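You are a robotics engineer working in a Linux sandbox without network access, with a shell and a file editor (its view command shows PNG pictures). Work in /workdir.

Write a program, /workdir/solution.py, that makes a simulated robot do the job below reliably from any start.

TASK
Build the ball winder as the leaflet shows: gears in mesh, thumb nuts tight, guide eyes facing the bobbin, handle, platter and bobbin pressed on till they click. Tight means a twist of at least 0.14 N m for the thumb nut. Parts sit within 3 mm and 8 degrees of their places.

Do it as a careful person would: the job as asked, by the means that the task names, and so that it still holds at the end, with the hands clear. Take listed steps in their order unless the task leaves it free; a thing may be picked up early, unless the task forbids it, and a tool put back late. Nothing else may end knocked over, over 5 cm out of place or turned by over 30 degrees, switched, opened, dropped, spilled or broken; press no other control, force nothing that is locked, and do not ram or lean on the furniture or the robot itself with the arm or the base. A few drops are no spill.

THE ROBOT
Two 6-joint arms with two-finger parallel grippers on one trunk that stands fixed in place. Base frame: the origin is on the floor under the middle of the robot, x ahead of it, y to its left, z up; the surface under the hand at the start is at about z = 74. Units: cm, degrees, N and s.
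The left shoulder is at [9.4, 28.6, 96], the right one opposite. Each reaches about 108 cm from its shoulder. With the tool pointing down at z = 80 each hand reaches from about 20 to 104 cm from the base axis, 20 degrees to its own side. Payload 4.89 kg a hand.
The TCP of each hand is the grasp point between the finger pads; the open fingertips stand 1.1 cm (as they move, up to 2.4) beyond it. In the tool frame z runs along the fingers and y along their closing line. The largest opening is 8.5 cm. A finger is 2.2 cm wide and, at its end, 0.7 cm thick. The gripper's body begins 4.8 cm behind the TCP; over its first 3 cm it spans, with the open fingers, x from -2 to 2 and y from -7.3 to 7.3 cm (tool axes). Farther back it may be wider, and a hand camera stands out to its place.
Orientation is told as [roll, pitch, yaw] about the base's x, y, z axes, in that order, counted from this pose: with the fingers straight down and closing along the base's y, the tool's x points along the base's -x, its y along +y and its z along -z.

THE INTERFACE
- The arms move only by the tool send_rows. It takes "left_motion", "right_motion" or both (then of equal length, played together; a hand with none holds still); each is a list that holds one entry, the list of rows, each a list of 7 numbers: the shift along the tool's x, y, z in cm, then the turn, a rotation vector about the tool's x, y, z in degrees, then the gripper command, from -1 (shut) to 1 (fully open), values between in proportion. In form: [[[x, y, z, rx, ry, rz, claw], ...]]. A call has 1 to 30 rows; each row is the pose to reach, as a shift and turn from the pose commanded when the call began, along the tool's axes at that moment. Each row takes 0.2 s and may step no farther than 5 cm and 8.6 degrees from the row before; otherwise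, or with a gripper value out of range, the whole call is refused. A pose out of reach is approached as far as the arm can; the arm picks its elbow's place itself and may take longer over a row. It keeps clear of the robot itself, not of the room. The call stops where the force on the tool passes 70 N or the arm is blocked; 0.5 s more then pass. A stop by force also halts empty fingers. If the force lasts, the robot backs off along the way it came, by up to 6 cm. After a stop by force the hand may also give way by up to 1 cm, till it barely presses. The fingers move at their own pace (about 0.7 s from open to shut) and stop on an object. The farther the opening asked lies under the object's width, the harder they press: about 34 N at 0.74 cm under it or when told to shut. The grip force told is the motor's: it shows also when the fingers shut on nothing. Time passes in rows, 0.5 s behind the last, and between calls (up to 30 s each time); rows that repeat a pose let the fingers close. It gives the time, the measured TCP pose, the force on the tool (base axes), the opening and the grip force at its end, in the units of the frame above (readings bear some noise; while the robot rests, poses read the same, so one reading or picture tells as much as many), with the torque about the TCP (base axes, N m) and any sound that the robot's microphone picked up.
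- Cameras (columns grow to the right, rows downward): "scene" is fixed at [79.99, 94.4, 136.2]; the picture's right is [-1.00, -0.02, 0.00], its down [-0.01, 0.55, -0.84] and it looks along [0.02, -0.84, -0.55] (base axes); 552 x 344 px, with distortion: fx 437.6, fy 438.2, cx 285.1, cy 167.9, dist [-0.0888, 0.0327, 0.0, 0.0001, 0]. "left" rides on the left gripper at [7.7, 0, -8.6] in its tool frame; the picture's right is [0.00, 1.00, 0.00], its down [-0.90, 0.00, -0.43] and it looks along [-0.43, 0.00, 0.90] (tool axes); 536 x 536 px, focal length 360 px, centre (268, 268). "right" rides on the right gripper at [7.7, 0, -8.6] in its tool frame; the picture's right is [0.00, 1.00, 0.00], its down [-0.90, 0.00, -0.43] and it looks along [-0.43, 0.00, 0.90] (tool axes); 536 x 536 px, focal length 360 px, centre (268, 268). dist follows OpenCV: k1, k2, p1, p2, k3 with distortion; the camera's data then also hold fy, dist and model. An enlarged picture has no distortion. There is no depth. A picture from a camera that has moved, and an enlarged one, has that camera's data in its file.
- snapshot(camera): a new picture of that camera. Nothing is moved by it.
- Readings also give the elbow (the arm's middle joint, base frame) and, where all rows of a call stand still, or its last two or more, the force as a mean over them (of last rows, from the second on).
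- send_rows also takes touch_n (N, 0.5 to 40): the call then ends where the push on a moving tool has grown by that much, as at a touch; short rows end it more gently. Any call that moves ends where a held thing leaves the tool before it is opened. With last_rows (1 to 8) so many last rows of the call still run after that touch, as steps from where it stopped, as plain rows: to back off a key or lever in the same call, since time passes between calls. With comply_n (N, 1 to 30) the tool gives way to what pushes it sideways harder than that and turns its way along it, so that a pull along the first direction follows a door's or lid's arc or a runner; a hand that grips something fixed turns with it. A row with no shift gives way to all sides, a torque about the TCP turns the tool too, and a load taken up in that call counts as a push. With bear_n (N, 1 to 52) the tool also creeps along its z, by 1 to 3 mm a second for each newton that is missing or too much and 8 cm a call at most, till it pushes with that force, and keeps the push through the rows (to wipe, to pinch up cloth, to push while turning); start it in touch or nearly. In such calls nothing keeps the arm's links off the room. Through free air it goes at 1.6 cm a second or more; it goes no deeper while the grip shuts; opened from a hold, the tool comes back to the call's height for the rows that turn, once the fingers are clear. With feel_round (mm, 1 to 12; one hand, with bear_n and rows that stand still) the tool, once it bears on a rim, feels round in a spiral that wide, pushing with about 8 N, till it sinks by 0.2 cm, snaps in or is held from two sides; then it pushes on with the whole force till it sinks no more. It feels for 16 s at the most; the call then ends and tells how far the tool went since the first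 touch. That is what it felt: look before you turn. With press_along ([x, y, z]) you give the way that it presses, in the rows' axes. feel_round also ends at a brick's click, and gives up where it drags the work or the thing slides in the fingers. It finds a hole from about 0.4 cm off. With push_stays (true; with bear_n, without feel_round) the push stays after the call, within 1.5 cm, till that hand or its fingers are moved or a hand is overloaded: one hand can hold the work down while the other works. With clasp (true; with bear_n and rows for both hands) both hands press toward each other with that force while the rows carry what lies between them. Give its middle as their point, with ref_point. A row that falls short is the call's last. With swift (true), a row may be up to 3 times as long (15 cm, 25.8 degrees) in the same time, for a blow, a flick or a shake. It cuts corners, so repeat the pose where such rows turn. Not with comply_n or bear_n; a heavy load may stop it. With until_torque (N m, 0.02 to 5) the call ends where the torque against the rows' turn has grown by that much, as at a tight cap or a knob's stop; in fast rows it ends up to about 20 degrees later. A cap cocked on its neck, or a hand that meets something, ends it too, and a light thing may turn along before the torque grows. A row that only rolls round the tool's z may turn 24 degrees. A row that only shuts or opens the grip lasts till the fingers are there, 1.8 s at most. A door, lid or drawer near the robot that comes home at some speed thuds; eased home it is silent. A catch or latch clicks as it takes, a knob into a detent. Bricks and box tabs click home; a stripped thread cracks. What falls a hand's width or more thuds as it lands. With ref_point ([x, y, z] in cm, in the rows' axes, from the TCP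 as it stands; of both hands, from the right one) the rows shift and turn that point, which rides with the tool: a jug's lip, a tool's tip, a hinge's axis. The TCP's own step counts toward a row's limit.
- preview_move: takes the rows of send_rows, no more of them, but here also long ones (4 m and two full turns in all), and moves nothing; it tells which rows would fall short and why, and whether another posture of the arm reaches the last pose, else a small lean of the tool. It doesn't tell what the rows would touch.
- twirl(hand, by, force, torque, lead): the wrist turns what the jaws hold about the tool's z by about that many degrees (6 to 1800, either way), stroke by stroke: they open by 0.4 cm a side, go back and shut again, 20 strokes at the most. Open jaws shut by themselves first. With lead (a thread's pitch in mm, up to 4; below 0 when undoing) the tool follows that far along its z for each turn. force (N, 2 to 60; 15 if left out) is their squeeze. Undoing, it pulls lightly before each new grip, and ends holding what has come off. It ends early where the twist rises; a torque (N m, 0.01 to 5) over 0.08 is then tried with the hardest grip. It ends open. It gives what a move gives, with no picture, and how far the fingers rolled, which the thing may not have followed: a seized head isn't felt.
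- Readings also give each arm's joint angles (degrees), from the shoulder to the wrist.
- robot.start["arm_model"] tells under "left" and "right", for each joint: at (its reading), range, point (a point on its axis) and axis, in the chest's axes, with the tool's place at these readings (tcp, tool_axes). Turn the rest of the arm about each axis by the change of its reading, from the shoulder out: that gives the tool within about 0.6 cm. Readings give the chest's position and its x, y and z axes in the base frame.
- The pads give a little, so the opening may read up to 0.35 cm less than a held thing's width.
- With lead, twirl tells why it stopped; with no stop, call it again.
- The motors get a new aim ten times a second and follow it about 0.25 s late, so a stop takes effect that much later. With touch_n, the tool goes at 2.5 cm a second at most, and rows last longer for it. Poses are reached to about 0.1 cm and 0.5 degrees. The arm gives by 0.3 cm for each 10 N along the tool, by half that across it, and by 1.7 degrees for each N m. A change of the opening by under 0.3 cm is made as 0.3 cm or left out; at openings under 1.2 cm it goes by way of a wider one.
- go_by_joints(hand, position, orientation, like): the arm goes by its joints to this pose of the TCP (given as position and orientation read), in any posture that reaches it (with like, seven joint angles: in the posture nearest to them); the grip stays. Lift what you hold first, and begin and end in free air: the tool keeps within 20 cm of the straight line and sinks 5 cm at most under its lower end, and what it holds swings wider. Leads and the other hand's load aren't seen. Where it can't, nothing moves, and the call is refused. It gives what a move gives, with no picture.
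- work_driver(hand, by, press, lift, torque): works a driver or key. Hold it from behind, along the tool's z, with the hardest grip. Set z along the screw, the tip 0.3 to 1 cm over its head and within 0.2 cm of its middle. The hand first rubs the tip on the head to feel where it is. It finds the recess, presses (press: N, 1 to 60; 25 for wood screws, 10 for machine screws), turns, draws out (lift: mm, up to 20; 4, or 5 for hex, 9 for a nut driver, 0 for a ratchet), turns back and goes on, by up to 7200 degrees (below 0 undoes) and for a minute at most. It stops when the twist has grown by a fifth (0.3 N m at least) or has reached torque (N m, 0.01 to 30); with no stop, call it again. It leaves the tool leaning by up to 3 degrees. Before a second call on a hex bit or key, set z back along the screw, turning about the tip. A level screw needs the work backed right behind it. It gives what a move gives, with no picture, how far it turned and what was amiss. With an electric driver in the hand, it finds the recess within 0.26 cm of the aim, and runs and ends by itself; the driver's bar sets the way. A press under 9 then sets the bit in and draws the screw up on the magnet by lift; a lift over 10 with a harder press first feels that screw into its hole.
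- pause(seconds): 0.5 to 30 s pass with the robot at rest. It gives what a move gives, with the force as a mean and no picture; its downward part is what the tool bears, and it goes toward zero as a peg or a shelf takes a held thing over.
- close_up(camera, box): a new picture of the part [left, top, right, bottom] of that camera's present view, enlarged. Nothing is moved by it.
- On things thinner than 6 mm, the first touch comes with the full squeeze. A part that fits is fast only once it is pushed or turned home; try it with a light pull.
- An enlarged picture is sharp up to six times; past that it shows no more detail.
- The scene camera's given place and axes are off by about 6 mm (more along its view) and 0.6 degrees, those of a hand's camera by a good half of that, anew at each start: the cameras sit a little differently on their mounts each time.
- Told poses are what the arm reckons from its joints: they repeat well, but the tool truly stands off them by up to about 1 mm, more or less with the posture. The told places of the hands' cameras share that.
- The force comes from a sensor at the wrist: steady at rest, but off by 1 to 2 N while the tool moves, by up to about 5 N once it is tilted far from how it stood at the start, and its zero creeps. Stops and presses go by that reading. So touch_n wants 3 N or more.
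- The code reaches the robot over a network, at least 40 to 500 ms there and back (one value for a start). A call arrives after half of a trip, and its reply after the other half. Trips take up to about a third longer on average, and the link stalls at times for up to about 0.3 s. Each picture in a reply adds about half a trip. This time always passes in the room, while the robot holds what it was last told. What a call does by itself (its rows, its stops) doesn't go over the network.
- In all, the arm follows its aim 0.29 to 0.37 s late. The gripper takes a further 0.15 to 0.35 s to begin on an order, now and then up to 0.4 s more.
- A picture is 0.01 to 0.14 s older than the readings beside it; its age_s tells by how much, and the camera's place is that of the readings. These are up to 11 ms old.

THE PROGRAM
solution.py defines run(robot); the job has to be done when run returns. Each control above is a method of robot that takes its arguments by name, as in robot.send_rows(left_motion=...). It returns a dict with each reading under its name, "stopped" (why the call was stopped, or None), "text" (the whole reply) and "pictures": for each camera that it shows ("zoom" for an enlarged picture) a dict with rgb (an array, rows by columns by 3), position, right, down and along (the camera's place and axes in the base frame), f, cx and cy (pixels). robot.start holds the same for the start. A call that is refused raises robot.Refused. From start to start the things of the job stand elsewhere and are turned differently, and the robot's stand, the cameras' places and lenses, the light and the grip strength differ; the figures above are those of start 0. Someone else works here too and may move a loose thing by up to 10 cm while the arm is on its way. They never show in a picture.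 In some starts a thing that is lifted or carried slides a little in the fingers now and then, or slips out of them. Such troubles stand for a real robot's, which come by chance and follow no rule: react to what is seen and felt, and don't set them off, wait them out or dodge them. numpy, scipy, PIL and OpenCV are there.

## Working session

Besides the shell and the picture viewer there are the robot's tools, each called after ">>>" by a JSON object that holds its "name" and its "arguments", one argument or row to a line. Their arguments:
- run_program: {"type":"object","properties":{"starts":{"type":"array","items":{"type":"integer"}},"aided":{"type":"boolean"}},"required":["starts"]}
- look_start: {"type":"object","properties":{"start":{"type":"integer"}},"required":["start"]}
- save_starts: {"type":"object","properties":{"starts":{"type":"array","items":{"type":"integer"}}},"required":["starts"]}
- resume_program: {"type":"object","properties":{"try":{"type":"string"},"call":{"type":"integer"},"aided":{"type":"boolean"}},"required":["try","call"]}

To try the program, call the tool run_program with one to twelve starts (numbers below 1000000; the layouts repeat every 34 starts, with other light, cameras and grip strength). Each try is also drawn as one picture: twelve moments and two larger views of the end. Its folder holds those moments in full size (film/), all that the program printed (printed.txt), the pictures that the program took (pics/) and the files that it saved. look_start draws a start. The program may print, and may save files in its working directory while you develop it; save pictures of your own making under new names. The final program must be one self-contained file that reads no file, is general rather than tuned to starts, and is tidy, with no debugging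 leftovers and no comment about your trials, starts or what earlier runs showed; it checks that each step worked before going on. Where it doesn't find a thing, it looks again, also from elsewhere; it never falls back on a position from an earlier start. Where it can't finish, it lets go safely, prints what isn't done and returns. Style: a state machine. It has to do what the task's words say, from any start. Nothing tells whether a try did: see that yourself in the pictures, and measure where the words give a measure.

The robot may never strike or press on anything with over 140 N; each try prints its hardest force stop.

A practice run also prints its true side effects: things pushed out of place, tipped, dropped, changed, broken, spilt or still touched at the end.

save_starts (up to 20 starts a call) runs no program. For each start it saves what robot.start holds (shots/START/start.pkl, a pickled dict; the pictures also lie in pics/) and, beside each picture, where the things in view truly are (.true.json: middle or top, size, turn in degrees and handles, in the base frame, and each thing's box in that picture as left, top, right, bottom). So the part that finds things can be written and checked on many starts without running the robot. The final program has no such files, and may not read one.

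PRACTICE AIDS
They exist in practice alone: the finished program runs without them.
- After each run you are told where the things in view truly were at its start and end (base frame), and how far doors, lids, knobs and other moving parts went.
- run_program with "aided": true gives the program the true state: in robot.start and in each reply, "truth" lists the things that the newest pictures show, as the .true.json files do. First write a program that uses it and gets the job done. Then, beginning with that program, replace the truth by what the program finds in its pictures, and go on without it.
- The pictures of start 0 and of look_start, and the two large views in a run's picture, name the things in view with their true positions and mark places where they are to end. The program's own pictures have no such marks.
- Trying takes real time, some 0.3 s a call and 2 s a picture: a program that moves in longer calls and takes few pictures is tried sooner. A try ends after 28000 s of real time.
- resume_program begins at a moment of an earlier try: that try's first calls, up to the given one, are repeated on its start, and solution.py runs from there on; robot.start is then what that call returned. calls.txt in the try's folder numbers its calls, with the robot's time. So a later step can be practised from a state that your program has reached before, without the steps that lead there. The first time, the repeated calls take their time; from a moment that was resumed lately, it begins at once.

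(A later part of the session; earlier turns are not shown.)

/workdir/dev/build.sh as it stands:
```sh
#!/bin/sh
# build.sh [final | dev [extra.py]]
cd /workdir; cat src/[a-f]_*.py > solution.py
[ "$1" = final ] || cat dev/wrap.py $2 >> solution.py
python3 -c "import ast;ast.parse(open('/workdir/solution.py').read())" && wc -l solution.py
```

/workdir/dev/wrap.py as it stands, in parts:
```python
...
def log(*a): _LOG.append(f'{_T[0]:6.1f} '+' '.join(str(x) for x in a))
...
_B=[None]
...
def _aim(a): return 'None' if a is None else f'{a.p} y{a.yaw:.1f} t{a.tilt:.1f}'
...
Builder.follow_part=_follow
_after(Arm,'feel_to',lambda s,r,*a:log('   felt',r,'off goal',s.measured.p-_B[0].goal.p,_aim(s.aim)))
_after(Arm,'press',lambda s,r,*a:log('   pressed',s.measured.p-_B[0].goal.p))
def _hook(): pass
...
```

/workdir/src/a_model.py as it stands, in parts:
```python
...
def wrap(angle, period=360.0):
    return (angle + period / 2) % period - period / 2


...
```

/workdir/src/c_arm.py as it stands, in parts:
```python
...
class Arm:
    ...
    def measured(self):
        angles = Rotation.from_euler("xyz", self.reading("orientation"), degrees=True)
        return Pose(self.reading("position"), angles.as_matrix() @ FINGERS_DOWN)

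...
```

```bash
cd /workdir && cat src/d_plan.py src/e_scout.py
```

```text
# --------------------------------------------------------------------------------------------
# Planning
# --------------------------------------------------------------------------------------------

JOINT_BULK = np.vstack([circle(6.0, 0.0, 12), circle(4.2, -4.2, 8), [(0.0, 0.0, -6.0)]])
LYING_HEIGHT = 4.2      # no part that has fallen over is higher
OPEN_BY, RELEASE_BY = 2.0, 1.0


class Bench:
    """What is known of the things on the table."""

    def __init__(self, base):
        self.mat = self.block = None
        self.loose = []
        self.built = {}     # each fitted part by its step, as a pose in the frame of the base
        self.found_on(base)

    def found_on(self, base):
        """Sets the frame of the work place: x along the base, y away from the robot."""
        self.base = base
        self.site = base.pose if base.pose.R[:, 1] @ base.pose.p > 0 else base.pose.spun(180)

    @property
    def level(self):
        return self.site.p[2]

    @property
    def facing(self):
        """The bearing across the base, toward the leaflet."""
        return self.site.heading + 90

    @property
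    def fitted(self):
        return [Thing(step.kind, self.base.pose @ pose, True) for step, pose in self.built.items()]

    @property
    def things(self):
        boards = [board for board in (self.base, self.mat, self.block) if board]
        return boards + self.fitted + self.loose

    def lying(self, kind):
        return [thing for thing in self.loose if thing.kind is kind]

    def is_taken(self, thing):
        """Whether another part is known to be in a thing's place."""
        return any(norm(thing.middle - other.middle) < 0.3 * (thing.kind.width + other.kind.width)
                   for other in self.loose + self.fitted)

    def missing(self, kind):
        """How many parts of a kind are neither fitted nor known to lie about."""
        return (sum(step.kind is kind for step in STEPS)
                - sum(thing.kind is kind for thing in self.things))

    def seat(self, step):
        """Where a step's part belongs; a gear is spun so that it meshes with its neighbour."""
        poses = {done.kind: pose for done, pose in self.built.items()}
        seat = poses[CRANK] @ step.seat if step.kind is HANDLE else step.seat
        if step.kind in MESHES_WITH:
            mate = MESHES_WITH[step.kind]
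            seat = seat.spun(wrap(180 - mate.teeth * poses[mate].heading) / step.kind.teeth)
        return self.base.pose @ seat

    def relief(self, margin, floor=-0.6, without=None):
        things = [thing for thing in self.things if thing is not without]
        return Relief(things + [Thing(LEAFLET, self.site)], self.level + floor, margin)


class Relief:
    """The height of whatever stands on the table, cell by cell, widened by a margin."""
    CORNER, CELL, SIZE = np.array([0.0, -95.0]), 0.2, np.array([800, 950])

    def __init__(self, things, floor, margin):
        heights = np.zeros(self.SIZE[::-1], np.float32)
        solids = [thing.pose(piece) for thing in things for piece in thing.kind.solid]
        for solid in sorted(solids, key=lambda points: points[:, 2].max()):
            paint(heights, self.cells(solid), solid[:, 2].max())
        self.heights = np.maximum(grown(heights, margin / self.CELL), floor)

    def cells(self, points):
        return (points[:, :2] - self.CORNER) / self.CELL

    def gap(self, points):
        """How far some points could sink before one of them touches."""
        columns, rows = np.clip(np.round(self.cells(points)), 0, self.SIZE - 1).astype(int).T
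        return (points[:, 2] - self.heights[rows, columns]).min()


def slant(held):
    """The tool's tilt at which the part in its fingers is upright."""
    return np.degrees(np.arctan2(held.pose.axis[0], -held.pose.axis[2]))


def between_pads(thing, tool):
    """A part in the frame of the tool, as the shut pads centre it and square it up."""
    pose = tool.inverse() @ thing.pose
    rotation = Rotation.align_vectors([pose.axis * (1, 0, 1)], [pose.axis])[0].as_matrix() @ pose.R
    if thing.kind.tenon:
        rotation = rotation @ turn(z=wrap(bearing(rotation[1]), 90))
    return Thing(thing.kind, Pose(pose.p * (1, 0, 1), rotation))


def placing(held, target, yaw):
    """The aim, near a yaw, that brings the part in the fingers to an upright pose."""
    tilt = slant(held)
    if held.kind.period:
        heading = (Aim(target.p, yaw, tilt).pose @ held.pose).heading
        yaw += wrap(target.heading - heading, held.kind.period)
    return Aim.bringing(held.pose.p, target.p, yaw, tilt)


def picking(thing, yaw, tilt):
    """The aim at which the pads lie as low on a part's neck as they may."""
    low, high = thing.kind.neck
    angle = np.radians(slant(thing.at(Aim(thing.pose.p, yaw, tilt).pose.inverse() @ thing.pose)))
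    along, across = np.cos(angle), np.sin(angle)
    aside = np.clip(-2 * across, -0.5, 0.5) if high - low < 1.2 and along > 0.4 else 0.0
    hold = low + 0.5 * along + (PAD_HALF_WIDTH - abs(aside)) * abs(across)
    hold = hold if along > 0.4 else (low + high) / 2
    pad = (aside, 0.0, fingertip(thing.kind.width) - 0.5)
    return Aim.bringing(pad, thing.pose(UP * hold), yaw, tilt)


class Planner:
    """Chooses poses that the arm reaches and at which it touches nothing, and ways between."""

    def __init__(self, arm, bench):
        self.arm, self.bench = arm, bench

    def gap(self, relief, aim, cloud):
        joints = self.arm.posture(aim)[1]
        return relief.gap(np.vstack([aim.pose(cloud), *(joints[:, None] + JOINT_BULK)]))

    def reaches(self, aim, spare=0.3):
        return self.arm.posture(aim)[0] > spare

    def drawn_in(self, aim, spare=0.15):
        """An aim brought toward the shoulder until the arm has some reach to spare."""
        inward = (self.arm.root - aim.p) * (1, 1, 0)
        nearer = (aim.shifted(by * inward / norm(inward)) for by in np.arange(0, 5 + spare, 0.5))
        return next((near for near in nearer if self.reaches(near, spare)), aim)

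    def cloud(self, opening):
        """The points of the hand and of what it holds, in the tool frame."""
        held = self.arm.held
        if not held:
            return hand_points(opening)
        core = np.outer(np.linspace(0, held.kind.height, 8), UP)
        return np.vstack([hand_points(self.arm.width), *map(held.pose, held.kind.solid + [core])])

    def route(self, goal, opening):
        """The corners of a way up, across everything and down to a goal."""
        start, relief = self.arm.aim, self.bench.relief(1.5, LYING_HEIGHT)
        cloud = np.vstack([self.cloud(self.arm.opening), self.cloud(opening)])
        if self.arm.held and not covers(self.bench.base, start.p, 6):
            start = self.drawn_in(start, 3.5)
        spoke = ((start.p + goal.p) / 2 - self.arm.root) * (1, 1, 0)
        pivots = [start.p, goal.p] + [goal.p * UP + self.arm.root * (1, 1, 0)
                                      + radius * spoke / norm(spoke) for radius in (68, 52)]
        detours = [[Aim(p, start.yaw, start.tilt), Aim(p, goal.yaw, goal.tilt)] for p in pivots]

        def along(corners):
            legs = (a.way_to(b, 1.5) for a, b in itertools.pairwise(corners))
            return [corners[0], *itertools.chain(*legs)]

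        for detour in [[]] + detours:
            corners = [start, *detour, goal]
            safe = 0.8 + max(aim.p[2] - self.gap(relief, aim, cloud) for aim in along(corners))
            raised = (aim.at_height(max(aim.p[2], safe)) for aim in corners)
            corners = [self.arm.aim, *map(self.drawn_in, raised), goal]
            if all(self.reaches(aim, 0.0) for aim in along(corners)[2:]):
                return corners[1:]
        raise Trouble("the arm has no free way there")

    def travel(self, goal, opening=WIDE_OPEN):
        """Moves the hand to a goal; empty fingers take a new opening once they are clear."""
        arm = self.arm
        for number, corner in enumerate(self.route(goal, opening)):
            if number and not arm.held:
                arm.opening = opening
            if len(arm.aim.way_to(corner, 0.02, 0.2)) > 1:
                arm.move(corner, 3.5 if number else 2.0)

    def viewpoint(self, place, distance, yaw, tilt):
        """The aim nearest to a yaw and a tilt from which the camera sees a place, or None."""
        sight = self.arm.mount.p + distance * (turn(y=-17.5) @ UP)
        cloud, relief = self.cloud(WIDE_OPEN), self.bench.relief(1.5, LYING_HEIGHT)
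        changes = itertools.product(range(-180, 180, 15), range(-50, 31, 10), (0, 4, 8, 14))
        for swing, nod, rise in sorted(changes, key=lambda c: np.abs(c) @ (0.5, 1.0, 3.0)):
            aim = Aim.bringing(sight, place, yaw + swing, np.clip(tilt + nod, -40, 50))
            aim = self.arm.unwound(aim.shifted(rise * UP))
            if self.reaches(aim, 1.0) and self.gap(relief, aim, cloud) > 0.8:
                return aim
        return None

    def strain(self, aim, cloud, tight, wide):
        """What speaks against an aim: little reach to spare, or little room round the hand."""
        spare = self.arm.posture(aim)[0]
        if spare < 0.3 or self.gap(tight, aim, cloud) < 0.0:
            return np.inf
        return 12 * max(0.0, 2.0 - spare) + 8 * (self.gap(wide, aim, cloud) < 0.0)

    def picks(self, thing):
        """The ways to take a part, as (cost, aim), the best first."""
        kind, pose = thing.kind, thing.pose
        if 6 < pose.lean < 174:
            yaws = bearing(pose.axis) + np.array([0, 180])
        elif kind.tenon:
            yaws = pose.heading + np.arange(0, 360, 90)
        else:
            yaws = self.bench.facing + np.arange(0, 360, 10)
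        whole = self.bench.relief(0.2)
        tight, wide = (self.bench.relief(margin, without=thing) for margin in (0.2, 1.0))
        shut, spread = hand_points(kind.width), hand_points(kind.width + OPEN_BY)
        options = []
        for yaw, tilt in itertools.product(yaws, range(-55, 66, 5)):
            aim = self.arm.unwound(picking(thing, yaw, tilt))
            if self.reaches(aim):
                lift = max(0, 0.1 - min(self.gap(tight, aim, shut), self.gap(whole, aim, spread)))
                aim = aim.shifted(lift * UP)
                cost = self.strain(aim, spread, tight, wide) + abs(tilt) + 40 * lift
                if lift < (0.25 if pose.lean < 45 else 0.55) and cost < np.inf:
                    options.append((cost + 0.03 * abs(aim.yaw - self.arm.plane(aim.pose)), aim))
        return sorted(options, key=lambda option: option[0])

    def pinch(self, thing):
        """Any aim and opening at which the fingers get round a part that lies awkwardly."""
        kind, relief, tip = thing.kind, self.bench.relief(0.2), fingertip(thing.kind.width)
        hands = {opening: hand_points(opening) + UP * (tip - fingertip(opening))
                 for opening in np.linspace(kind.width + 1.0, WIDE_OPEN, 7)}
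        least, choice = np.inf, None
        for along, aside, yaw, tilt in box((0, -0.2, 0.2, -0.35, 0.35), (0, -0.7, 0.7),
                                           range(0, 360, 15), range(-55, 56, 11)):
            hold = thing.pose(UP * (0.5 + along) * kind.height)
            aim = self.arm.unwound(Aim.bringing((aside, 0, tip - 0.5), hold, yaw, tilt))
            skew = np.arcsin(0.999 * abs(aim.pose.R[:, 1] @ thing.pose.axis))
            cost = abs(tilt) + 100 * abs(along) + 30 * abs(aside) + 40 * np.sin(2 * skew)
            for opening, hand in hands.items() if cost < least and self.reaches(aim) else ():
                lift = max(0.0, 0.1 - self.gap(relief, aim, hand))
                if lift < 0.55 and cost + 40 * lift < least:
                    least, choice = cost + 40 * lift, (aim.shifted(lift * UP), opening)
        if choice is None:
            raise Trouble("it lies where the fingers cannot take it")
        return choice

    def spots(self, kind, near, without):
        """A few free places on the mat, well within reach and near a point."""
        bench, room = self.bench, kind.size / 2 + 2.5
        relief = bench.relief(1.0, without=without)
        patch = np.vstack([circle(radius, 0.2) for radius in np.linspace(0, room, 5)])
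        places = bench.site(box(range(-36, 37, 2), range(-16, 13, 2), [0]))
        free = [place for place in places
                if covers(bench.mat, place, -room) and relief.gap(place + patch) > 0
                and self.reaches(self.arm.unwound(Aim(place, bench.facing)), 6.0)]
        return sorted(free, key=lambda place: norm(place - near))[:24:8]

    def seatings(self, held, seat):
        """The aims that would put the held part on its seat, as (cost, aim)."""
        steep = abs(slant(held))
        if steep < (8 if held.kind is NUT else 62):
            for yaw in self.bench.facing + np.arange(0, 360, 15):
                yield steep, placing(held, seat, yaw)

    def settings(self, held, spots, tilts=None):
        """The aims that would set the held part down for a better grip, as (cost, aim)."""
        kind, corners = held.kind, np.vstack(held.kind.solid)
        leans = {share * kind.settles: 200 + 30 * abs(share) for share in (0, -0.5, 0.5, -1, 1)}
        tilts = tilts or {wrap(slant(held) + lean): cost
                          for lean, cost in (leans | {-90: 500, 90: 500}).items()}
        for tilt, spot, yaw in itertools.product(tilts, spots, range(0, 360, 30)):
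            if abs(tilt) < 66:
                rest = Aim(np.zeros(3), yaw, tilt).pose @ held.pose
                place = spot - rest(kind.middle) * (1, 1, 0) - UP * rest(corners)[:, 2].min()
                away = rest.axis[:2] @ (spot - self.arm.root)[:2] / norm(spot - self.arm.root)
                yield tilts[tilt] + 20 * away + abs(tilt) / 2, Aim(place, yaw, tilt)

    def best(self, options, kind, near_yaw, reliefs=None):
        """The best of some ways to put a part down, as (cost, aim); the aim may be None."""
        tight, wide = reliefs or (self.bench.relief(0.2), self.bench.relief(1.0))
        cloud = hand_points(kind.width + RELEASE_BY) - (0, 0, 0.15)
        best = np.inf, None
        for cost, aim in options:
            aim = self.arm.unwound(aim)
            cost += 0.04 * abs(aim.yaw - near_yaw)
            if cost < best[0]:
                best = min(best, (cost + self.strain(aim, cloud, tight, wide), aim),
                           key=lambda option: option[0])
        return best

    def pick_for(self, thing, seat):
        """The grip that takes a part to its seat or at least to a better place; else None."""
        reliefs = [self.bench.relief(margin, without=thing) for margin in (0.2, 1.0)]
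        spots = self.spots(thing.kind, thing.middle, thing)
        least, choice = np.inf, None
        for cost, aim in self.picks(thing)[:120]:
            if cost < least:
                held = thing.at(aim.pose.inverse() @ thing.pose)
                options = itertools.chain(self.seatings(held, seat),
                                          self.settings(held, spots) if least > 200 else [])
                cost += self.best(options, thing.kind, aim.yaw, reliefs)[0]
                if cost < least:
                    least, choice = cost, aim
        return choice


# --------------------------------------------------------------------------------------------
# Looking about
# --------------------------------------------------------------------------------------------

# Larger parts come first, so that a piece of one is not taken for a smaller part of its colour.
SEARCH_ORDER = [CRANK, BOBBIN, PINION, IDLER, COLLAR, PLATTER, TALL_GUIDE, SHORT_GUIDE, HANDLE, NUT]

# Each sweep along the mat: its stops along and across the base, the yaw and tilt, the distance.
SWEEPS = [((36, 12, -12, -36), -4, 0, 0, 42),
          ((-44, -22, 0, 22, 44), -10, 25, 10, 36),
          ((48, 28, 8, -8, -28, -48), 8, -10, -10, 36)]


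class Scout:
    """Looks at things with the hand's camera and keeps the record of the bench."""

    def __init__(self, planner):
        self.planner, self.arm, self.bench = planner, planner.arm, planner.bench

    def look(self):
        view, held = self.arm.look(), self.arm.held
        return view.behind([held.at(view.tool @ held.pose)]) if held else view

    def look_from(self, aim):
        if aim is None:
            raise Trouble("the camera cannot be brought there")
        self.planner.travel(aim)
        return self.look()

    def look_at(self, place, distance, swing=0.0, tilt=0.0):
        yaw = self.bench.facing + swing
        return self.look_from(self.planner.viewpoint(place, distance, yaw, tilt))

    def calibrate(self):
        """Measures the camera's seat on the hand, its colour cast and the base's pose."""
        arm, bench = self.arm, self.bench
        inward = -np.sign(bench.facing)
        stops = [(-7, 30, 0, 0), (7, 26, 0, -30), (9, 22, 90, 5), (-5, 26, 80, -20), (0, 23, 170, 10)]
        views = [self.look_at(bench.site((along, 0, BASE_TOP)), distance, inward * swing, tilt)
                 for along, distance, swing, tilt in stops]
        base = find_slab(views, BASE, bench.level)
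        if base is None:
            raise Trouble("the base is not where it was seen")
        correction, base, misfit = calibrate(views, base)
        if misfit > 0.4 or min(judged([view], base).edges for view in views) < 0.5:
            raise Trouble("the views of the base do not agree")
        arm.correction, arm.tint = correction, mat_tint(views, base)
        bench.found_on(with_sockets_aligned(views, base))

    def base_in(self, view):
        """The base as a view shows it, and how far that is from its known place."""
        known, views = self.bench.base, [view.behind(self.bench.fitted)]
        base = max((fit(views, known, 0.3 * ON_SUPPORT, reach=reach) for reach in (0.08, 0.3)),
                   key=lambda found: found.edges)
        corners = BASE.pieces[0]
        shift = norm(base.pose(corners) - known.pose(corners)).max()
        return base, shift if base.edges > 0.5 else np.inf

    def overlook(self):
        """Looks over the winder: where its base stands, and how its gears are turned."""
        bench = self.bench
        for attempt in range(3):
            view = self.look_at(bench.base.pose(4 * UP), 27, 0, -15)
            base, shift = self.base_in(view)
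            if shift < np.inf:
                bench.base = base if shift > 0.1 else bench.base
                break
            views = [self.look_at(bench.site((along, 0, 0)), 42, 20 * attempt) for along in (-8, 8)]
            base = find_slab(views, BASE, bench.level) or bench.base
            base.pose = max(base.pose, base.pose.spun(180),
                            key=lambda pose: pose.R[:, 0] @ bench.base.pose.R[:, 0])
            bench.base = fit(views, base, ON_SUPPORT, reach=1.2)
        else:
            raise Trouble("the base is not where it was")
        for step, gear in zip(bench.built, bench.fitted):
            if step.kind.teeth and bench.missing(HANDLE) + len(bench.lying(HANDLE)):
                found = with_details([view], fit([view], gear, SPINNING))
                bench.built[step] = bench.base.pose.inverse() @ found.pose

    def places_of(self, kind, view, z):
        """Places on or near the mat at which a view shows a patch of a kind's colour."""
        bench = self.bench
        evidence = unexplained(view, kind, bench.things)
        if kind.colour == "pale":
            evidence *= 1 - grown(1 - view.silhouette(MAT.pieces, bench.mat.pose), 6)
        return [place for place in patches(view, kind, evidence, z) if covers(bench.mat, place, 14)]

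    def survey(self, sweep, kinds):
        """Notes the mat, the block and the upright parts of some kinds. Returns its views."""
        bench = self.bench
        stops, across, swing, tilt, distance = SWEEPS[sweep % len(SWEEPS)]
        places = [bench.site((along, across, 0)) for along in stops]
        places = min(places, places[::-1], key=lambda way: norm(way[0] - self.arm.aim.p))
        views = [self.look_at(place, distance, swing, tilt) for place in places]
        mat = find_slab(views, MAT, bench.level, lambda middles: norm(middles - bench.site.p) < 18)
        if mat and not (bench.mat and bench.mat.fill > mat.fill):
            bench.mat = mat
        if bench.mat is None:
            raise Trouble("the mat is not in sight")
        bench.block = find_slab(views, BLOCK, bench.level, lambda middles:
                                covers(bench.mat, middles, 4) & ~covers(bench.base, middles, 2.2))
        bench.loose = []
        for kind in kinds:
            if bench.missing(kind):
                self.note_upright(kind, views)
        return views

    def note_upright(self, kind, views):
        bench = self.bench
        sunk = bool(kind.tenon)
        z = bench.level + kind.middle[2] + (BLOCK.height - TENON if sunk else 0.0)
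        sightings = []
        for view in views:
            for place in self.places_of(kind, view, z):
                guess = Thing(kind, Pose(place - kind.middle), sunk)
                thing = track(view, guess, 1.5, (0, 22, 45, 67) if sunk else (0,))
                if thing.edges > 0.45:
                    showing = [other for other in views if other.sees(thing.middle[None])[0]]
                    sightings.append(fit(showing or [view], thing, ON_SUPPORT))
        for thing in sorted(sightings, key=lambda seen: -seen.score):
            if thing.sure and bench.missing(kind) and not bench.is_taken(thing):
                bench.loose.append(with_details(views, thing))

    def suspects(self, kind, views, near):
        """The places at which a part that was lost near a point may lie, the likeliest first."""
        ranked, places = [], []
        for view in views:
            evidence = unexplained(view, kind, self.bench.things)
            for place in self.places_of(kind, view, self.bench.level + 1.5):
                window = Window(view, evidence, kind, place, 1.0)
                contrast = max(window.match(guess)[0] for guess in attitudes(kind, place))
                ranked.append((0.008 * norm((place - near)[:2]) - contrast, place))
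        for _, place in sorted(ranked, key=lambda pair: pair[0]):
            if all(norm(place - other) > 2.0 + kind.size / 4 for other in places):
                places.append(place)
        return places

    def study(self, kind, place):
        """Looks at a place from three sides for a part that may lie or lean in any way."""
        bench = self.bench
        aims = [self.planner.viewpoint(place, 24, bench.facing + swing, tilt)
                for swing, tilt in ((-25, -15), (30, 20), (85, -15))]
        if None in aims:
            return None
        views = [self.look_from(aim) for aim in aims]
        thing = fit_anyhow(views, kind, place, bench.things)
        if not thing.sure or bench.is_taken(thing):
            return None
        if min(thing.pose.lean, 180 - thing.pose.lean) < 6:
            upside_down = thing.pose.lean > 90 and kind is not COLLAR
            rotation = turn(z=thing.pose.heading) @ turn(x=180 * upside_down)
            thing.pose = Pose(thing.middle - rotation @ kind.middle, rotation)
        return thing

    def held_part(self):
        """Measures how the part sits between the fingers."""
        arm, held = self.arm, self.arm.held
        view = arm.look_closely(held.at(arm.measured @ held.pose))
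        expected, frame = view.tool @ held.pose, turn(z=arm.aim.yaw)
        freedom = IN_FINGERS * (1, 1, 1, 1, 1, 1 if held.kind.teeth else 0.01)
        found = fit([view], held.at(expected), freedom, frame)
        if found.edges < 0.8:
            pads = view.tool(1.5 * UP)
            slides = box((0, -0.5, 0.5), [0], (0, -0.6, -1.2), [0], (0, -12, 12, -26, 26), [0])
            found = max((fit([view], held.at(nudged(expected, pads, frame, slide)), freedom, frame)
                         for slide in slides), key=lambda thing: thing.edges)
        return between_pads(found, view.tool) if found.edges > 0.55 else None
```

```bash
cd /workdir && cat src/f_build.py
```

```text
# --------------------------------------------------------------------------------------------
# The job
# --------------------------------------------------------------------------------------------

State = enum.Enum("State", "FIND_BASE CALIBRATE SEARCH APPROACH GRASP CARRY INSERT SETTLE SCREW "
                           "PRESS RELEASE INSPECT SET_DOWN RECOVER LET_GO WITHDRAW DONE")

SETBACKS_PER_STEP = 12
TOUCH, NUDGE = 4.0, 8.0
CLICK_FORCES = (26.0, 36.0, 46.0)
NUT_TORQUE = 0.2
NUT_PITCH = 1.25        # mm


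class Builder:
    """The state machine. Each state is a method that returns the next state."""

    def __init__(self, robot):
        self.robot = robot
        self.arms = [Arm(robot, side) for side in ("left", "right")]
        self.arm = self.bench = self.planner = self.scout = None
        self.todo = list(STEPS)
        self.setbacks = 0
        self.part = None        # the loose part that the hand is going for
        self.goal = None        # the aim at which it is taken or put down
        self.last_seen = None   # where a part was lost
        self.pinching = False   # the grip only serves to bring the part to a better place

    def run(self):
        state = State.FIND_BASE
        while state is not State.DONE:
            try:
                state = getattr(self, state.name.lower())()
            except (Trouble, self.robot.Refused) as trouble:
                state = self.after_setback(state, trouble)
        for step in self.todo:
            print(f"Not done: the {step.kind.name} on {step.where}.")
        if not self.todo:
            print("The ball winder is built.")

    def after_setback(self, state, trouble):
        print(f"{state.name} ({self.kind.name if self.todo else 'at the end'}): {trouble}")
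        self.setbacks += 1
        if state in (State.LET_GO, State.WITHDRAW):
            return State(state.value + 1)
        if self.setbacks > SETBACKS_PER_STEP:
            return State.LET_GO if self.arm else State.DONE
        return State.FIND_BASE if state in (State.FIND_BASE, State.CALIBRATE) else State.RECOVER

    @property
    def kind(self):
        return self.todo[0].kind

    @property
    def seat(self):
        return self.bench.seat(self.todo[0])

    @property
    def above_goal(self):
        return self.arm.measured.p[2] - self.goal.p[2]

    def find_base(self):
        """Finds the base roughly, chooses the arm that reaches best and parks the other."""
        if self.setbacks:
            views = [View(self.robot.snapshot(camera="scene")["pictures"]["scene"])]
            for arm, swing in itertools.product(self.arms, (-35, 35)):
                arm.move(Aim(arm.home.p + (2.0 * self.setbacks, 0, 0), swing, -20))
                views.append(arm.look())
        else:
            views = [View(self.robot.start["pictures"]["scene"])]
            views += [arm.first_view for arm in self.arms]
        base = find_slab(views, BASE, MAT_LEVEL)
        if base is None:
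            raise Trouble("the base is not in sight")
        ends = base.pose(box((-40, 40), [0], [0]))
        self.arm, idle = sorted(self.arms, key=lambda arm: norm(ends - arm.root).max())
        idle.move(idle.home)
        self.bench = Bench(base)
        self.planner = Planner(self.arm, self.bench)
        self.scout = Scout(self.planner)
        return State.CALIBRATE

    def calibrate(self):
        self.scout.calibrate()
        return State.SEARCH

    def search(self):
        """Surveys the mat; a part that does not stand on it is sought wherever its colour shows."""
        bench, kind, sweep = self.bench, self.kind, max(0, self.setbacks - 1)
        upright = [other for other in SEARCH_ORDER if other is not kind or sweep % 2 == 0]
        views = self.scout.survey(sweep, upright)
        near = bench.site.p if self.last_seen is None else self.last_seen
        suspects = self.scout.suspects(kind, views, near)[:3 + sweep] if bench.missing(kind) else []
        while suspects and bench.missing(kind):
            if thing := self.scout.study(kind, suspects.pop(0)):
                bench.loose.append(thing)
        if bench.missing(kind):
            raise Trouble("it is not in sight")
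        return State.APPROACH

    def follow_part(self, leeway):
        """Looks at the part again and shifts the goal with it."""
        before = self.part
        self.part = track(self.arm.look(), before, 2.0)
        self.bench.loose.remove(before)
        self.last_seen = before.middle
        if not self.part.sure:
            raise Trouble("it is no longer where it was")
        self.bench.loose.append(self.part)
        round_on_top = not before.kind.tenon and not 6 < before.pose.lean < 174
        swing = 0.0 if round_on_top else (self.part.pose @ before.pose.inverse()).heading
        if norm(self.part.middle - before.middle) > leeway or abs(swing) > 8:
            raise Trouble("it has been moved")
        self.goal = Aim.bringing(self.goal.pose.inverse()(before.middle), self.part.middle,
                                 self.goal.yaw + swing, self.goal.tilt)

    def approach(self):
        """Brings the open fingers round a part of the kind that comes next."""
        arm, kind = self.arm, self.kind
        if self.bench.missing(kind):
            return State.SEARCH
        self.part = min(self.bench.lying(kind), key=lambda thing: norm(thing.middle - self.seat.p))
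        self.goal, opening = self.planner.pick_for(self.part, self.seat), kind.width + OPEN_BY
        self.pinching = self.goal is None
        if self.pinching:
            self.goal, opening = self.planner.pinch(self.part)
        top = self.part.pose(np.vstack(kind.solid))[:, 2].max()
        self.planner.travel(self.planner.drawn_in(self.goal.at_height(top + 6.0)), opening)
        self.follow_part(1.0)
        arm.opening = opening
        arm.move(self.planner.drawn_in(self.goal.at_height(top + 4.0)))
        if arm.feel_to(self.goal, 1.5 * TOUCH, 0.5) and self.above_goal > 0.3:
            self.bench.loose.remove(self.part)
            raise Trouble("the fingers met something on their way down")
        return State.GRASP

    def grasp(self):
        """Shuts the fingers on the part. One that is already on its axle or pin is not lifted."""
        arm, kind, opening = self.arm, self.kind, self.arm.opening
        self.follow_part(0.6)
        if norm(self.goal.p - arm.measured.p) > 0.1:
            arm.move(self.goal.at_height(max(self.goal.p[2], arm.aim.p[2])))
        self.bench.loose.remove(self.part)
        arm.grip(SHUT)
        if arm.width < EMPTY or abs(arm.width - kind.width) > 0.4 and not self.pinching:
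            arm.grip(opening)
            raise Trouble("the fingers did not shut on it")
        if self.pinching:
            arm.held = Thing(kind, arm.measured.inverse() @ self.part.pose)
            return State.SET_DOWN
        arm.held, arm.clicked = between_pads(self.part, arm.measured), False
        if sits_at(self.part, self.seat, kind.entry):
            self.goal = placing(arm.held, self.seat, arm.aim.yaw)
            return State.SETTLE
        return State.CARRY

    def carry(self):
        """Brings the part over its seat, and checks the base and the grip there."""
        arm, kind, planner = self.arm, self.kind, self.planner
        self.goal = planner.best(planner.seatings(arm.held, self.seat), kind, arm.aim.yaw)[1]
        if self.goal is None:
            return State.SET_DOWN
        planner.travel(self.goal.shifted(UP * (kind.entry + 1.5)))
        if self.scout.base_in(self.scout.look())[1] > 0.5:
            raise Trouble("the base is not where it was")
        held = self.scout.held_part()
        if held is None:
            return State.SET_DOWN
        arm.held, self.goal = held, placing(held, self.seat, self.goal.yaw)
        if abs(self.goal.tilt - arm.aim.tilt) > 5 or not planner.reaches(self.goal):
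            raise Trouble("it has turned in the fingers")
        return State.INSERT

    def turns(self, *swings):
        """The aims that spin the held part about its own axis through some angles."""
        start, foot = self.arm.aim, self.arm.held.pose.p
        yaws = [np.linspace(a, b, 2 + int(abs(b - a) / 6))[1:]
                for a, b in itertools.pairwise((0, *swings))]
        aims = [Aim.bringing(foot, start.pose(foot), start.yaw + yaw, start.tilt)
                for yaw in np.concatenate(yaws)]
        return [start, *itertools.takewhile(self.planner.reaches, aims)]

    def insert(self):
        """Lowers the part until it touches."""
        self.arm.move(self.goal.shifted(UP * (self.kind.entry + 0.5)))
        if not self.arm.feel_to(self.goal.shifted(-0.7 * UP), TOUCH):
            raise Trouble("it did not meet its seat")
        return State.SETTLE

    def settle(self):
        """Where the part catches, nudges it, then feels for the hole or rocks it into mesh."""
        arm, kind = self.arm, self.kind
        for attempt in itertools.count():
            if self.above_goal < kind.proud or arm.clicked:
                return State.SCREW if kind is NUT else State.PRESS
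            if attempt == 0:
                arm.press(NUDGE, min(1.0 + self.above_goal, 5.0))
            elif attempt > 3:
                raise Trouble("it does not go down to its seat")
            elif self.above_goal > kind.entry - 0.4:
                arm.press(NUDGE, 1.0, feel_round=5)
            else:
                rock = 200 / kind.teeth if kind.teeth else 3.0
                arm.send(self.turns(0, 0, rock, rock, -rock, -rock, 0, 0), **arm.pressing(NUDGE))

    def leave_on_seat(self, rise):
        self.arm.held, self.last_seen = None, self.seat.p
        self.arm.grip(self.kind.width + RELEASE_BY)
        self.arm.rise(rise)

    def screw(self):
        """Starts the nut on its thread, then runs it down until the twist is reached."""
        arm = self.arm
        arm.send(self.turns(-90), **arm.pressing(TOUCH))
        self.leave_on_seat(0.3)
        for height in (0.65, 0.35, 0.2, 0.2, 0.2):
            arm.move(picking(Thing(NUT, self.seat.shifted(height * UP)), arm.aim.yaw, 0.0))
            stopped = arm.twirl(by=1800, force=20, torque=NUT_TORQUE, lead=NUT_PITCH)["stopped"]
            if stopped and "torque" in stopped:
                return State.RELEASE
        raise Trouble("it does not come tight")

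    def press(self):
        """Pushes the part home; one that has to click is pushed until it is heard."""
        arm, kind = self.arm, self.kind
        if not kind.clicks:
            arm.press(10.0 if kind.tenon else TOUCH, 1.0)
            return State.RELEASE
        for force in CLICK_FORCES:
            arm.press(force, 2.4)
            if arm.clicked:
                return State.RELEASE
        self.leave_on_seat(3.0)
        raise Trouble("it does not click")

    def release(self):
        self.bench.built[self.todo[0]] = self.bench.base.pose.inverse() @ self.seat
        self.leave_on_seat(3.0)
        return State.INSPECT

    def inspect(self):
        """Checks in a picture that the part sits on its seat."""
        bench, step = self.bench, self.todo[0]
        self.scout.overlook()
        seat = bench.base.pose @ bench.built.pop(step)
        expected = Thing(step.kind, seat, True)
        view = self.arm.look_closely(expected)
        found = with_details([view], fit([view], expected, ON_AXLE))
        if found.edges < 0.5 or not sits_at(found, seat):
            self.last_seen = expected.middle
            found = self.scout.study(step.kind, expected.middle)
            if not (found and sits_at(found, seat, 0.3 * step.kind.clicks)):
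                bench.loose += [found] if found else []
                raise Trouble("it is not on its seat")
        bench.built[step] = bench.base.pose.inverse() @ seat
        self.todo.pop(0)
        self.setbacks, self.last_seen = 0, None
        return State.APPROACH if self.todo else State.WITHDRAW

    def put_aside(self):
        """Sets the held part down on a free place of the mat, as upright as the grip allows."""
        arm, planner, held = self.arm, self.planner, self.arm.held
        spots = planner.spots(held.kind, arm.aim.p, None)
        options = planner.settings(held, spots, {arm.aim.tilt: 0} if self.pinching else None)
        goal = planner.best(options, held.kind, arm.aim.yaw)[1]
        if goal is None:
            raise Trouble("there is no place to set it down")
        planner.travel(goal.shifted(2.5 * UP))
        arm.feel_to(goal.shifted(-1.0 * UP), TOUCH)
        arm.held, self.last_seen = None, arm.measured(held.middle)
        arm.grip(arm.width + OPEN_BY)

    def set_down(self):
        self.put_aside()
        if thing := self.scout.study(self.kind, self.last_seen):
            self.bench.loose.append(thing)
        raise Trouble("it was set down for a better grip")

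    def recover(self):
        """Gets clear, looks over the winder, and takes up the step again."""
        arm = self.arm
        if arm.held and arm.width < EMPTY:
            self.last_seen, arm.held = arm.aim.p, None
        if self.todo[0] in self.bench.built:
            return State.INSPECT
        if arm.held and self.pinching:
            return State.SET_DOWN
        self.scout.overlook()
        return State.CARRY if arm.held else State.APPROACH

    def let_go(self):
        if self.arm.held:
            self.put_aside()
        return State.WITHDRAW

    def withdraw(self):
        self.planner.travel(self.arm.home)
        return State.DONE


def sits_at(thing, seat, proud=0.0):
    """Whether a part is on its seat, or no more than some way above it."""
    off, kind = seat.inverse() @ thing.pose, thing.kind
    shift = off(kind.middle) - kind.middle
    askew = abs(wrap(off.heading, 180)) if kind.tenon else 0.0
    leeway = 1.5 if kind is HANDLE else 0.3     # the handle's seat turns with the crank
    return norm(shift - UP * np.clip(shift[2], 0, proud)) < leeway and max(off.lean, askew) < 8


def run(robot):
    Builder(robot).run()
```

```bash
cd /workdir && python3 - <<'E'
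s=open('dev/wrap.py').read()
s=s.replace("s.measured.p-_B[0].goal.p,_aim(s.aim)","s.measured.p-(_B[0].goal or s.aim).p,_aim(s.aim)").replace("log('   pressed',s.measured.p-_B[0].goal.p)","log('   pressed',s.measured.p-(_B[0].goal or s.aim).p)")
open('dev/wrap.py','w').write(s)
E
for d in runs/013_start{111,208,215}; do echo "=== $d"; grep -E "DROP|PRINT|anyhow|pinch|SET_DOWN|sits" $d/log.txt | grep -v Traceback| cut -c1-150; done
```

```text
=== runs/013_start111
  78.7    sits True thrust collar [-7.8  -0.01  2.82] h0.7 l0.1 e0.93 f0.86 [ 0.02 -0.01  0.02]
 111.1    sits True thrust collar [ 4.29 -0.03  2.78] h0.1 l0.1 e0.94 f0.82 [-0.01 -0.03 -0.02]
 124.8    DROP f -0.29
 129.9 PRINT CARRY (spindle pinion): it slipped out of the fingers
 189.9    sits True spindle pinion [4.3  0.01 3.56] h0.0 l0.2 e0.98 f0.94 [-0.    0.01 -0.04]
 222.4    sits True crank gear [-7.83  0.05  3.53] h0.1 l0.1 e0.95 f0.94 [-0.01  0.05 -0.07]
 254.2    sits True bobbin platter [4.33 0.05 7.77] h-0.8 l0.1 e1.00 f0.98 [ 0.03  0.05 -0.03]
 269.8    DROP f 0.69
 275.0 PRINT CARRY (crank handle): it slipped out of the fingers
 329.9    sits True crank handle [-11.08   0.09   4.6 ] h1.3 l0.4 e1.00 f0.90 [0.04 0.09 0.  ]
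 345.8    DROP f 0.73
 350.9 PRINT CARRY (winder bobbin): it slipped out of the fingers
 405.1    sits True winder bobbin [4.27 0.03 8.34] h-1.5 l0.0 e0.99 f0.96 [-0.03  0.03  0.04]
 421.5    DROP f -0.17
 426.0 PRINT CARRY (tall yarn guide): it slipped out of the fingers
 486.4    sits True tall yarn guide [12.19  3.45  1.15] h-2.7 l0.2 e0.98 f0.86 [-0.01  0.05 -0.05]
 500.6    DROP f 0.43
 505.3 PRINT CARRY (short yarn guide): it slipped out of the fingers
 530.8 PRINT APPROACH (short yarn guide): it is no longer where it was
 568.3    anyhow short yarn guide [-36.62 -26.3   -0.56] h69.2 l94.7 e0.44 f-0.01
 579.8    anyhow short yarn guide [-43.8  -24.01  -9.9 ] h-178.7 l9.3 e0.51 f0.07
 591.4    anyhow short yarn guide [-31.84 -25.19  -5.24] h0.5 l16.2 e0.47 f-0.02
 603.2    anyhow short yarn guide [-28.41 -24.73  -7.61] h-19.5 l73.0 e0.44 f0.16
 603.2 PRINT SEARCH (short yarn guide): it is not in sight
 644.0    anyhow short yarn guide [22.68  1.85  0.71] h110.2 l89.4 e0.92 f0.81
 654.5 #357 SET_DOWN short yarn guide
=== runs/013_start208
  70.4    sits True thrust collar [-7.78 -0.    2.86] h-0.3 l0.1 e0.87 f0.84 [ 0.04 -0.    0.06]
  98.7    sits True thrust collar [ 4.31 -0.02  2.91] h-2.8 l0.1 e0.85 f0.80 [ 0.01 -0.02  0.11]
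 112.8    DROP f 0.50
 117.5 PRINT CARRY (spindle pinion): it slipped out of the fingers
 149.6    anyhow spindle pinion [-22.83  -3.7    2.25] h152.9 l108.4 e0.95 f0.83
 160.5 #92 SET_DOWN spindle pinion
=== runs/013_start215
  69.3    sits True thrust collar [-7.83 -0.03  2.85] h-0.1 l0.1 e0.92 f0.83 [-0.01 -0.03  0.05]
  77.1 PRINT GRASP (thrust collar): it is no longer where it was
 127.8    sits True thrust collar [ 4.28 -0.02  2.87] h1.9 l0.0 e0.90 f0.80 [-0.02 -0.02  0.07]
 142.7    DROP f 0.50
 147.4 PRINT CARRY (spindle pinion): it slipped out of the fingers
 177.0    anyhow spindle pinion [-24.86  -5.49   2.13] h-105.9 l107.1 e0.96 f0.90
 187.9 #110 SET_DOWN spindle pinion
```

```bash
cd /workdir && ls runs/01[123]_*/leaflet.png && python3 - <<'E'
import cv2,glob,numpy as np
fs=sorted(glob.glob('runs/01[123]_*/leaflet.png'))
ims=[cv2.resize(cv2.imread(f),(480,300)) for f in fs][:12]
while len(ims)%3: ims.append(ims[0]*0)
cv2.imwrite('/tmp/a.png',np.vstack([np.hstack(ims[i:i+3]) for i in range(0,len(ims),3)]))
E
```

```text
runs/011_start108/leaflet.png
runs/011_start109/leaflet.png
runs/011_start110/leaflet.png
runs/011_start111/leaflet.png
runs/011_start112/leaflet.png
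runs/011_start113/leaflet.png
runs/013_start111/leaflet.png
runs/013_start202/leaflet.png
runs/013_start207/leaflet.png
runs/013_start208/leaflet.png
runs/013_start210/leaflet.png
runs/013_start215/leaflet.png
```

View /tmp/a.png

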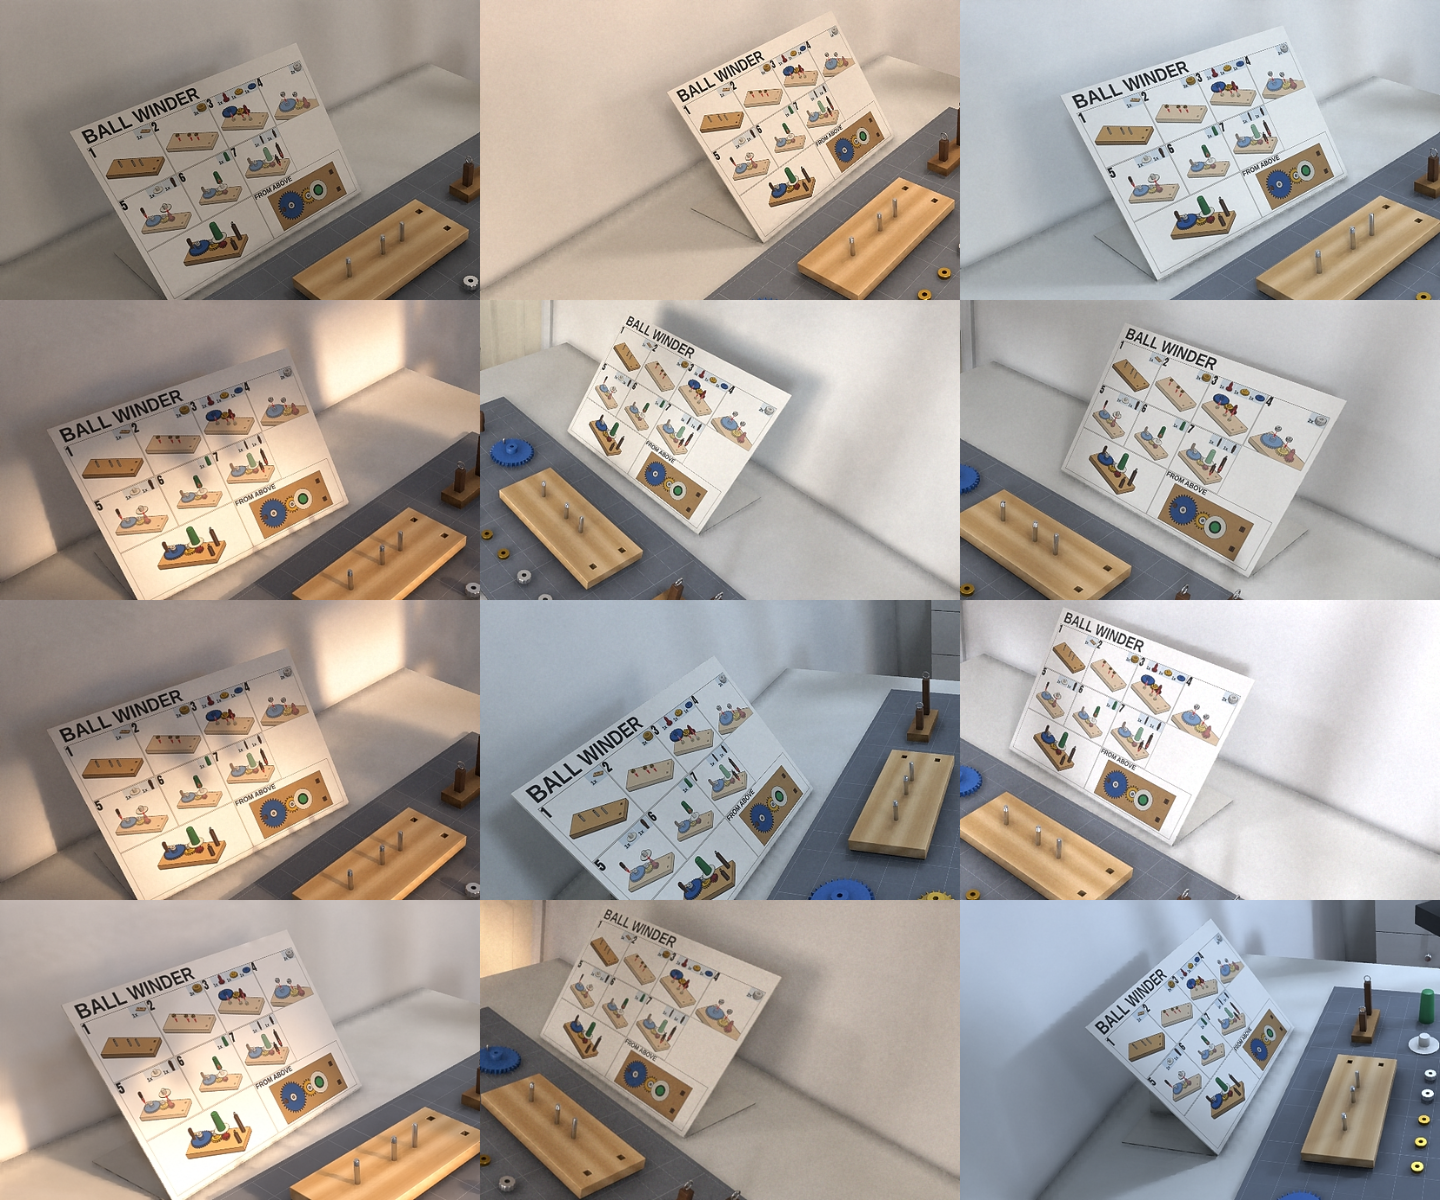

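```bash
cd /workdir && tail -3 /tmp/h.py && dev/build.sh dev /tmp/h.py
```

```text
def _hook():
    MESHES_WITH.clear()
    _dropper(lambda rng:{0:0,2:0,3:1,5:0,8:0,9:1,10:1,11:1,12:1})
1871 solution.py
```

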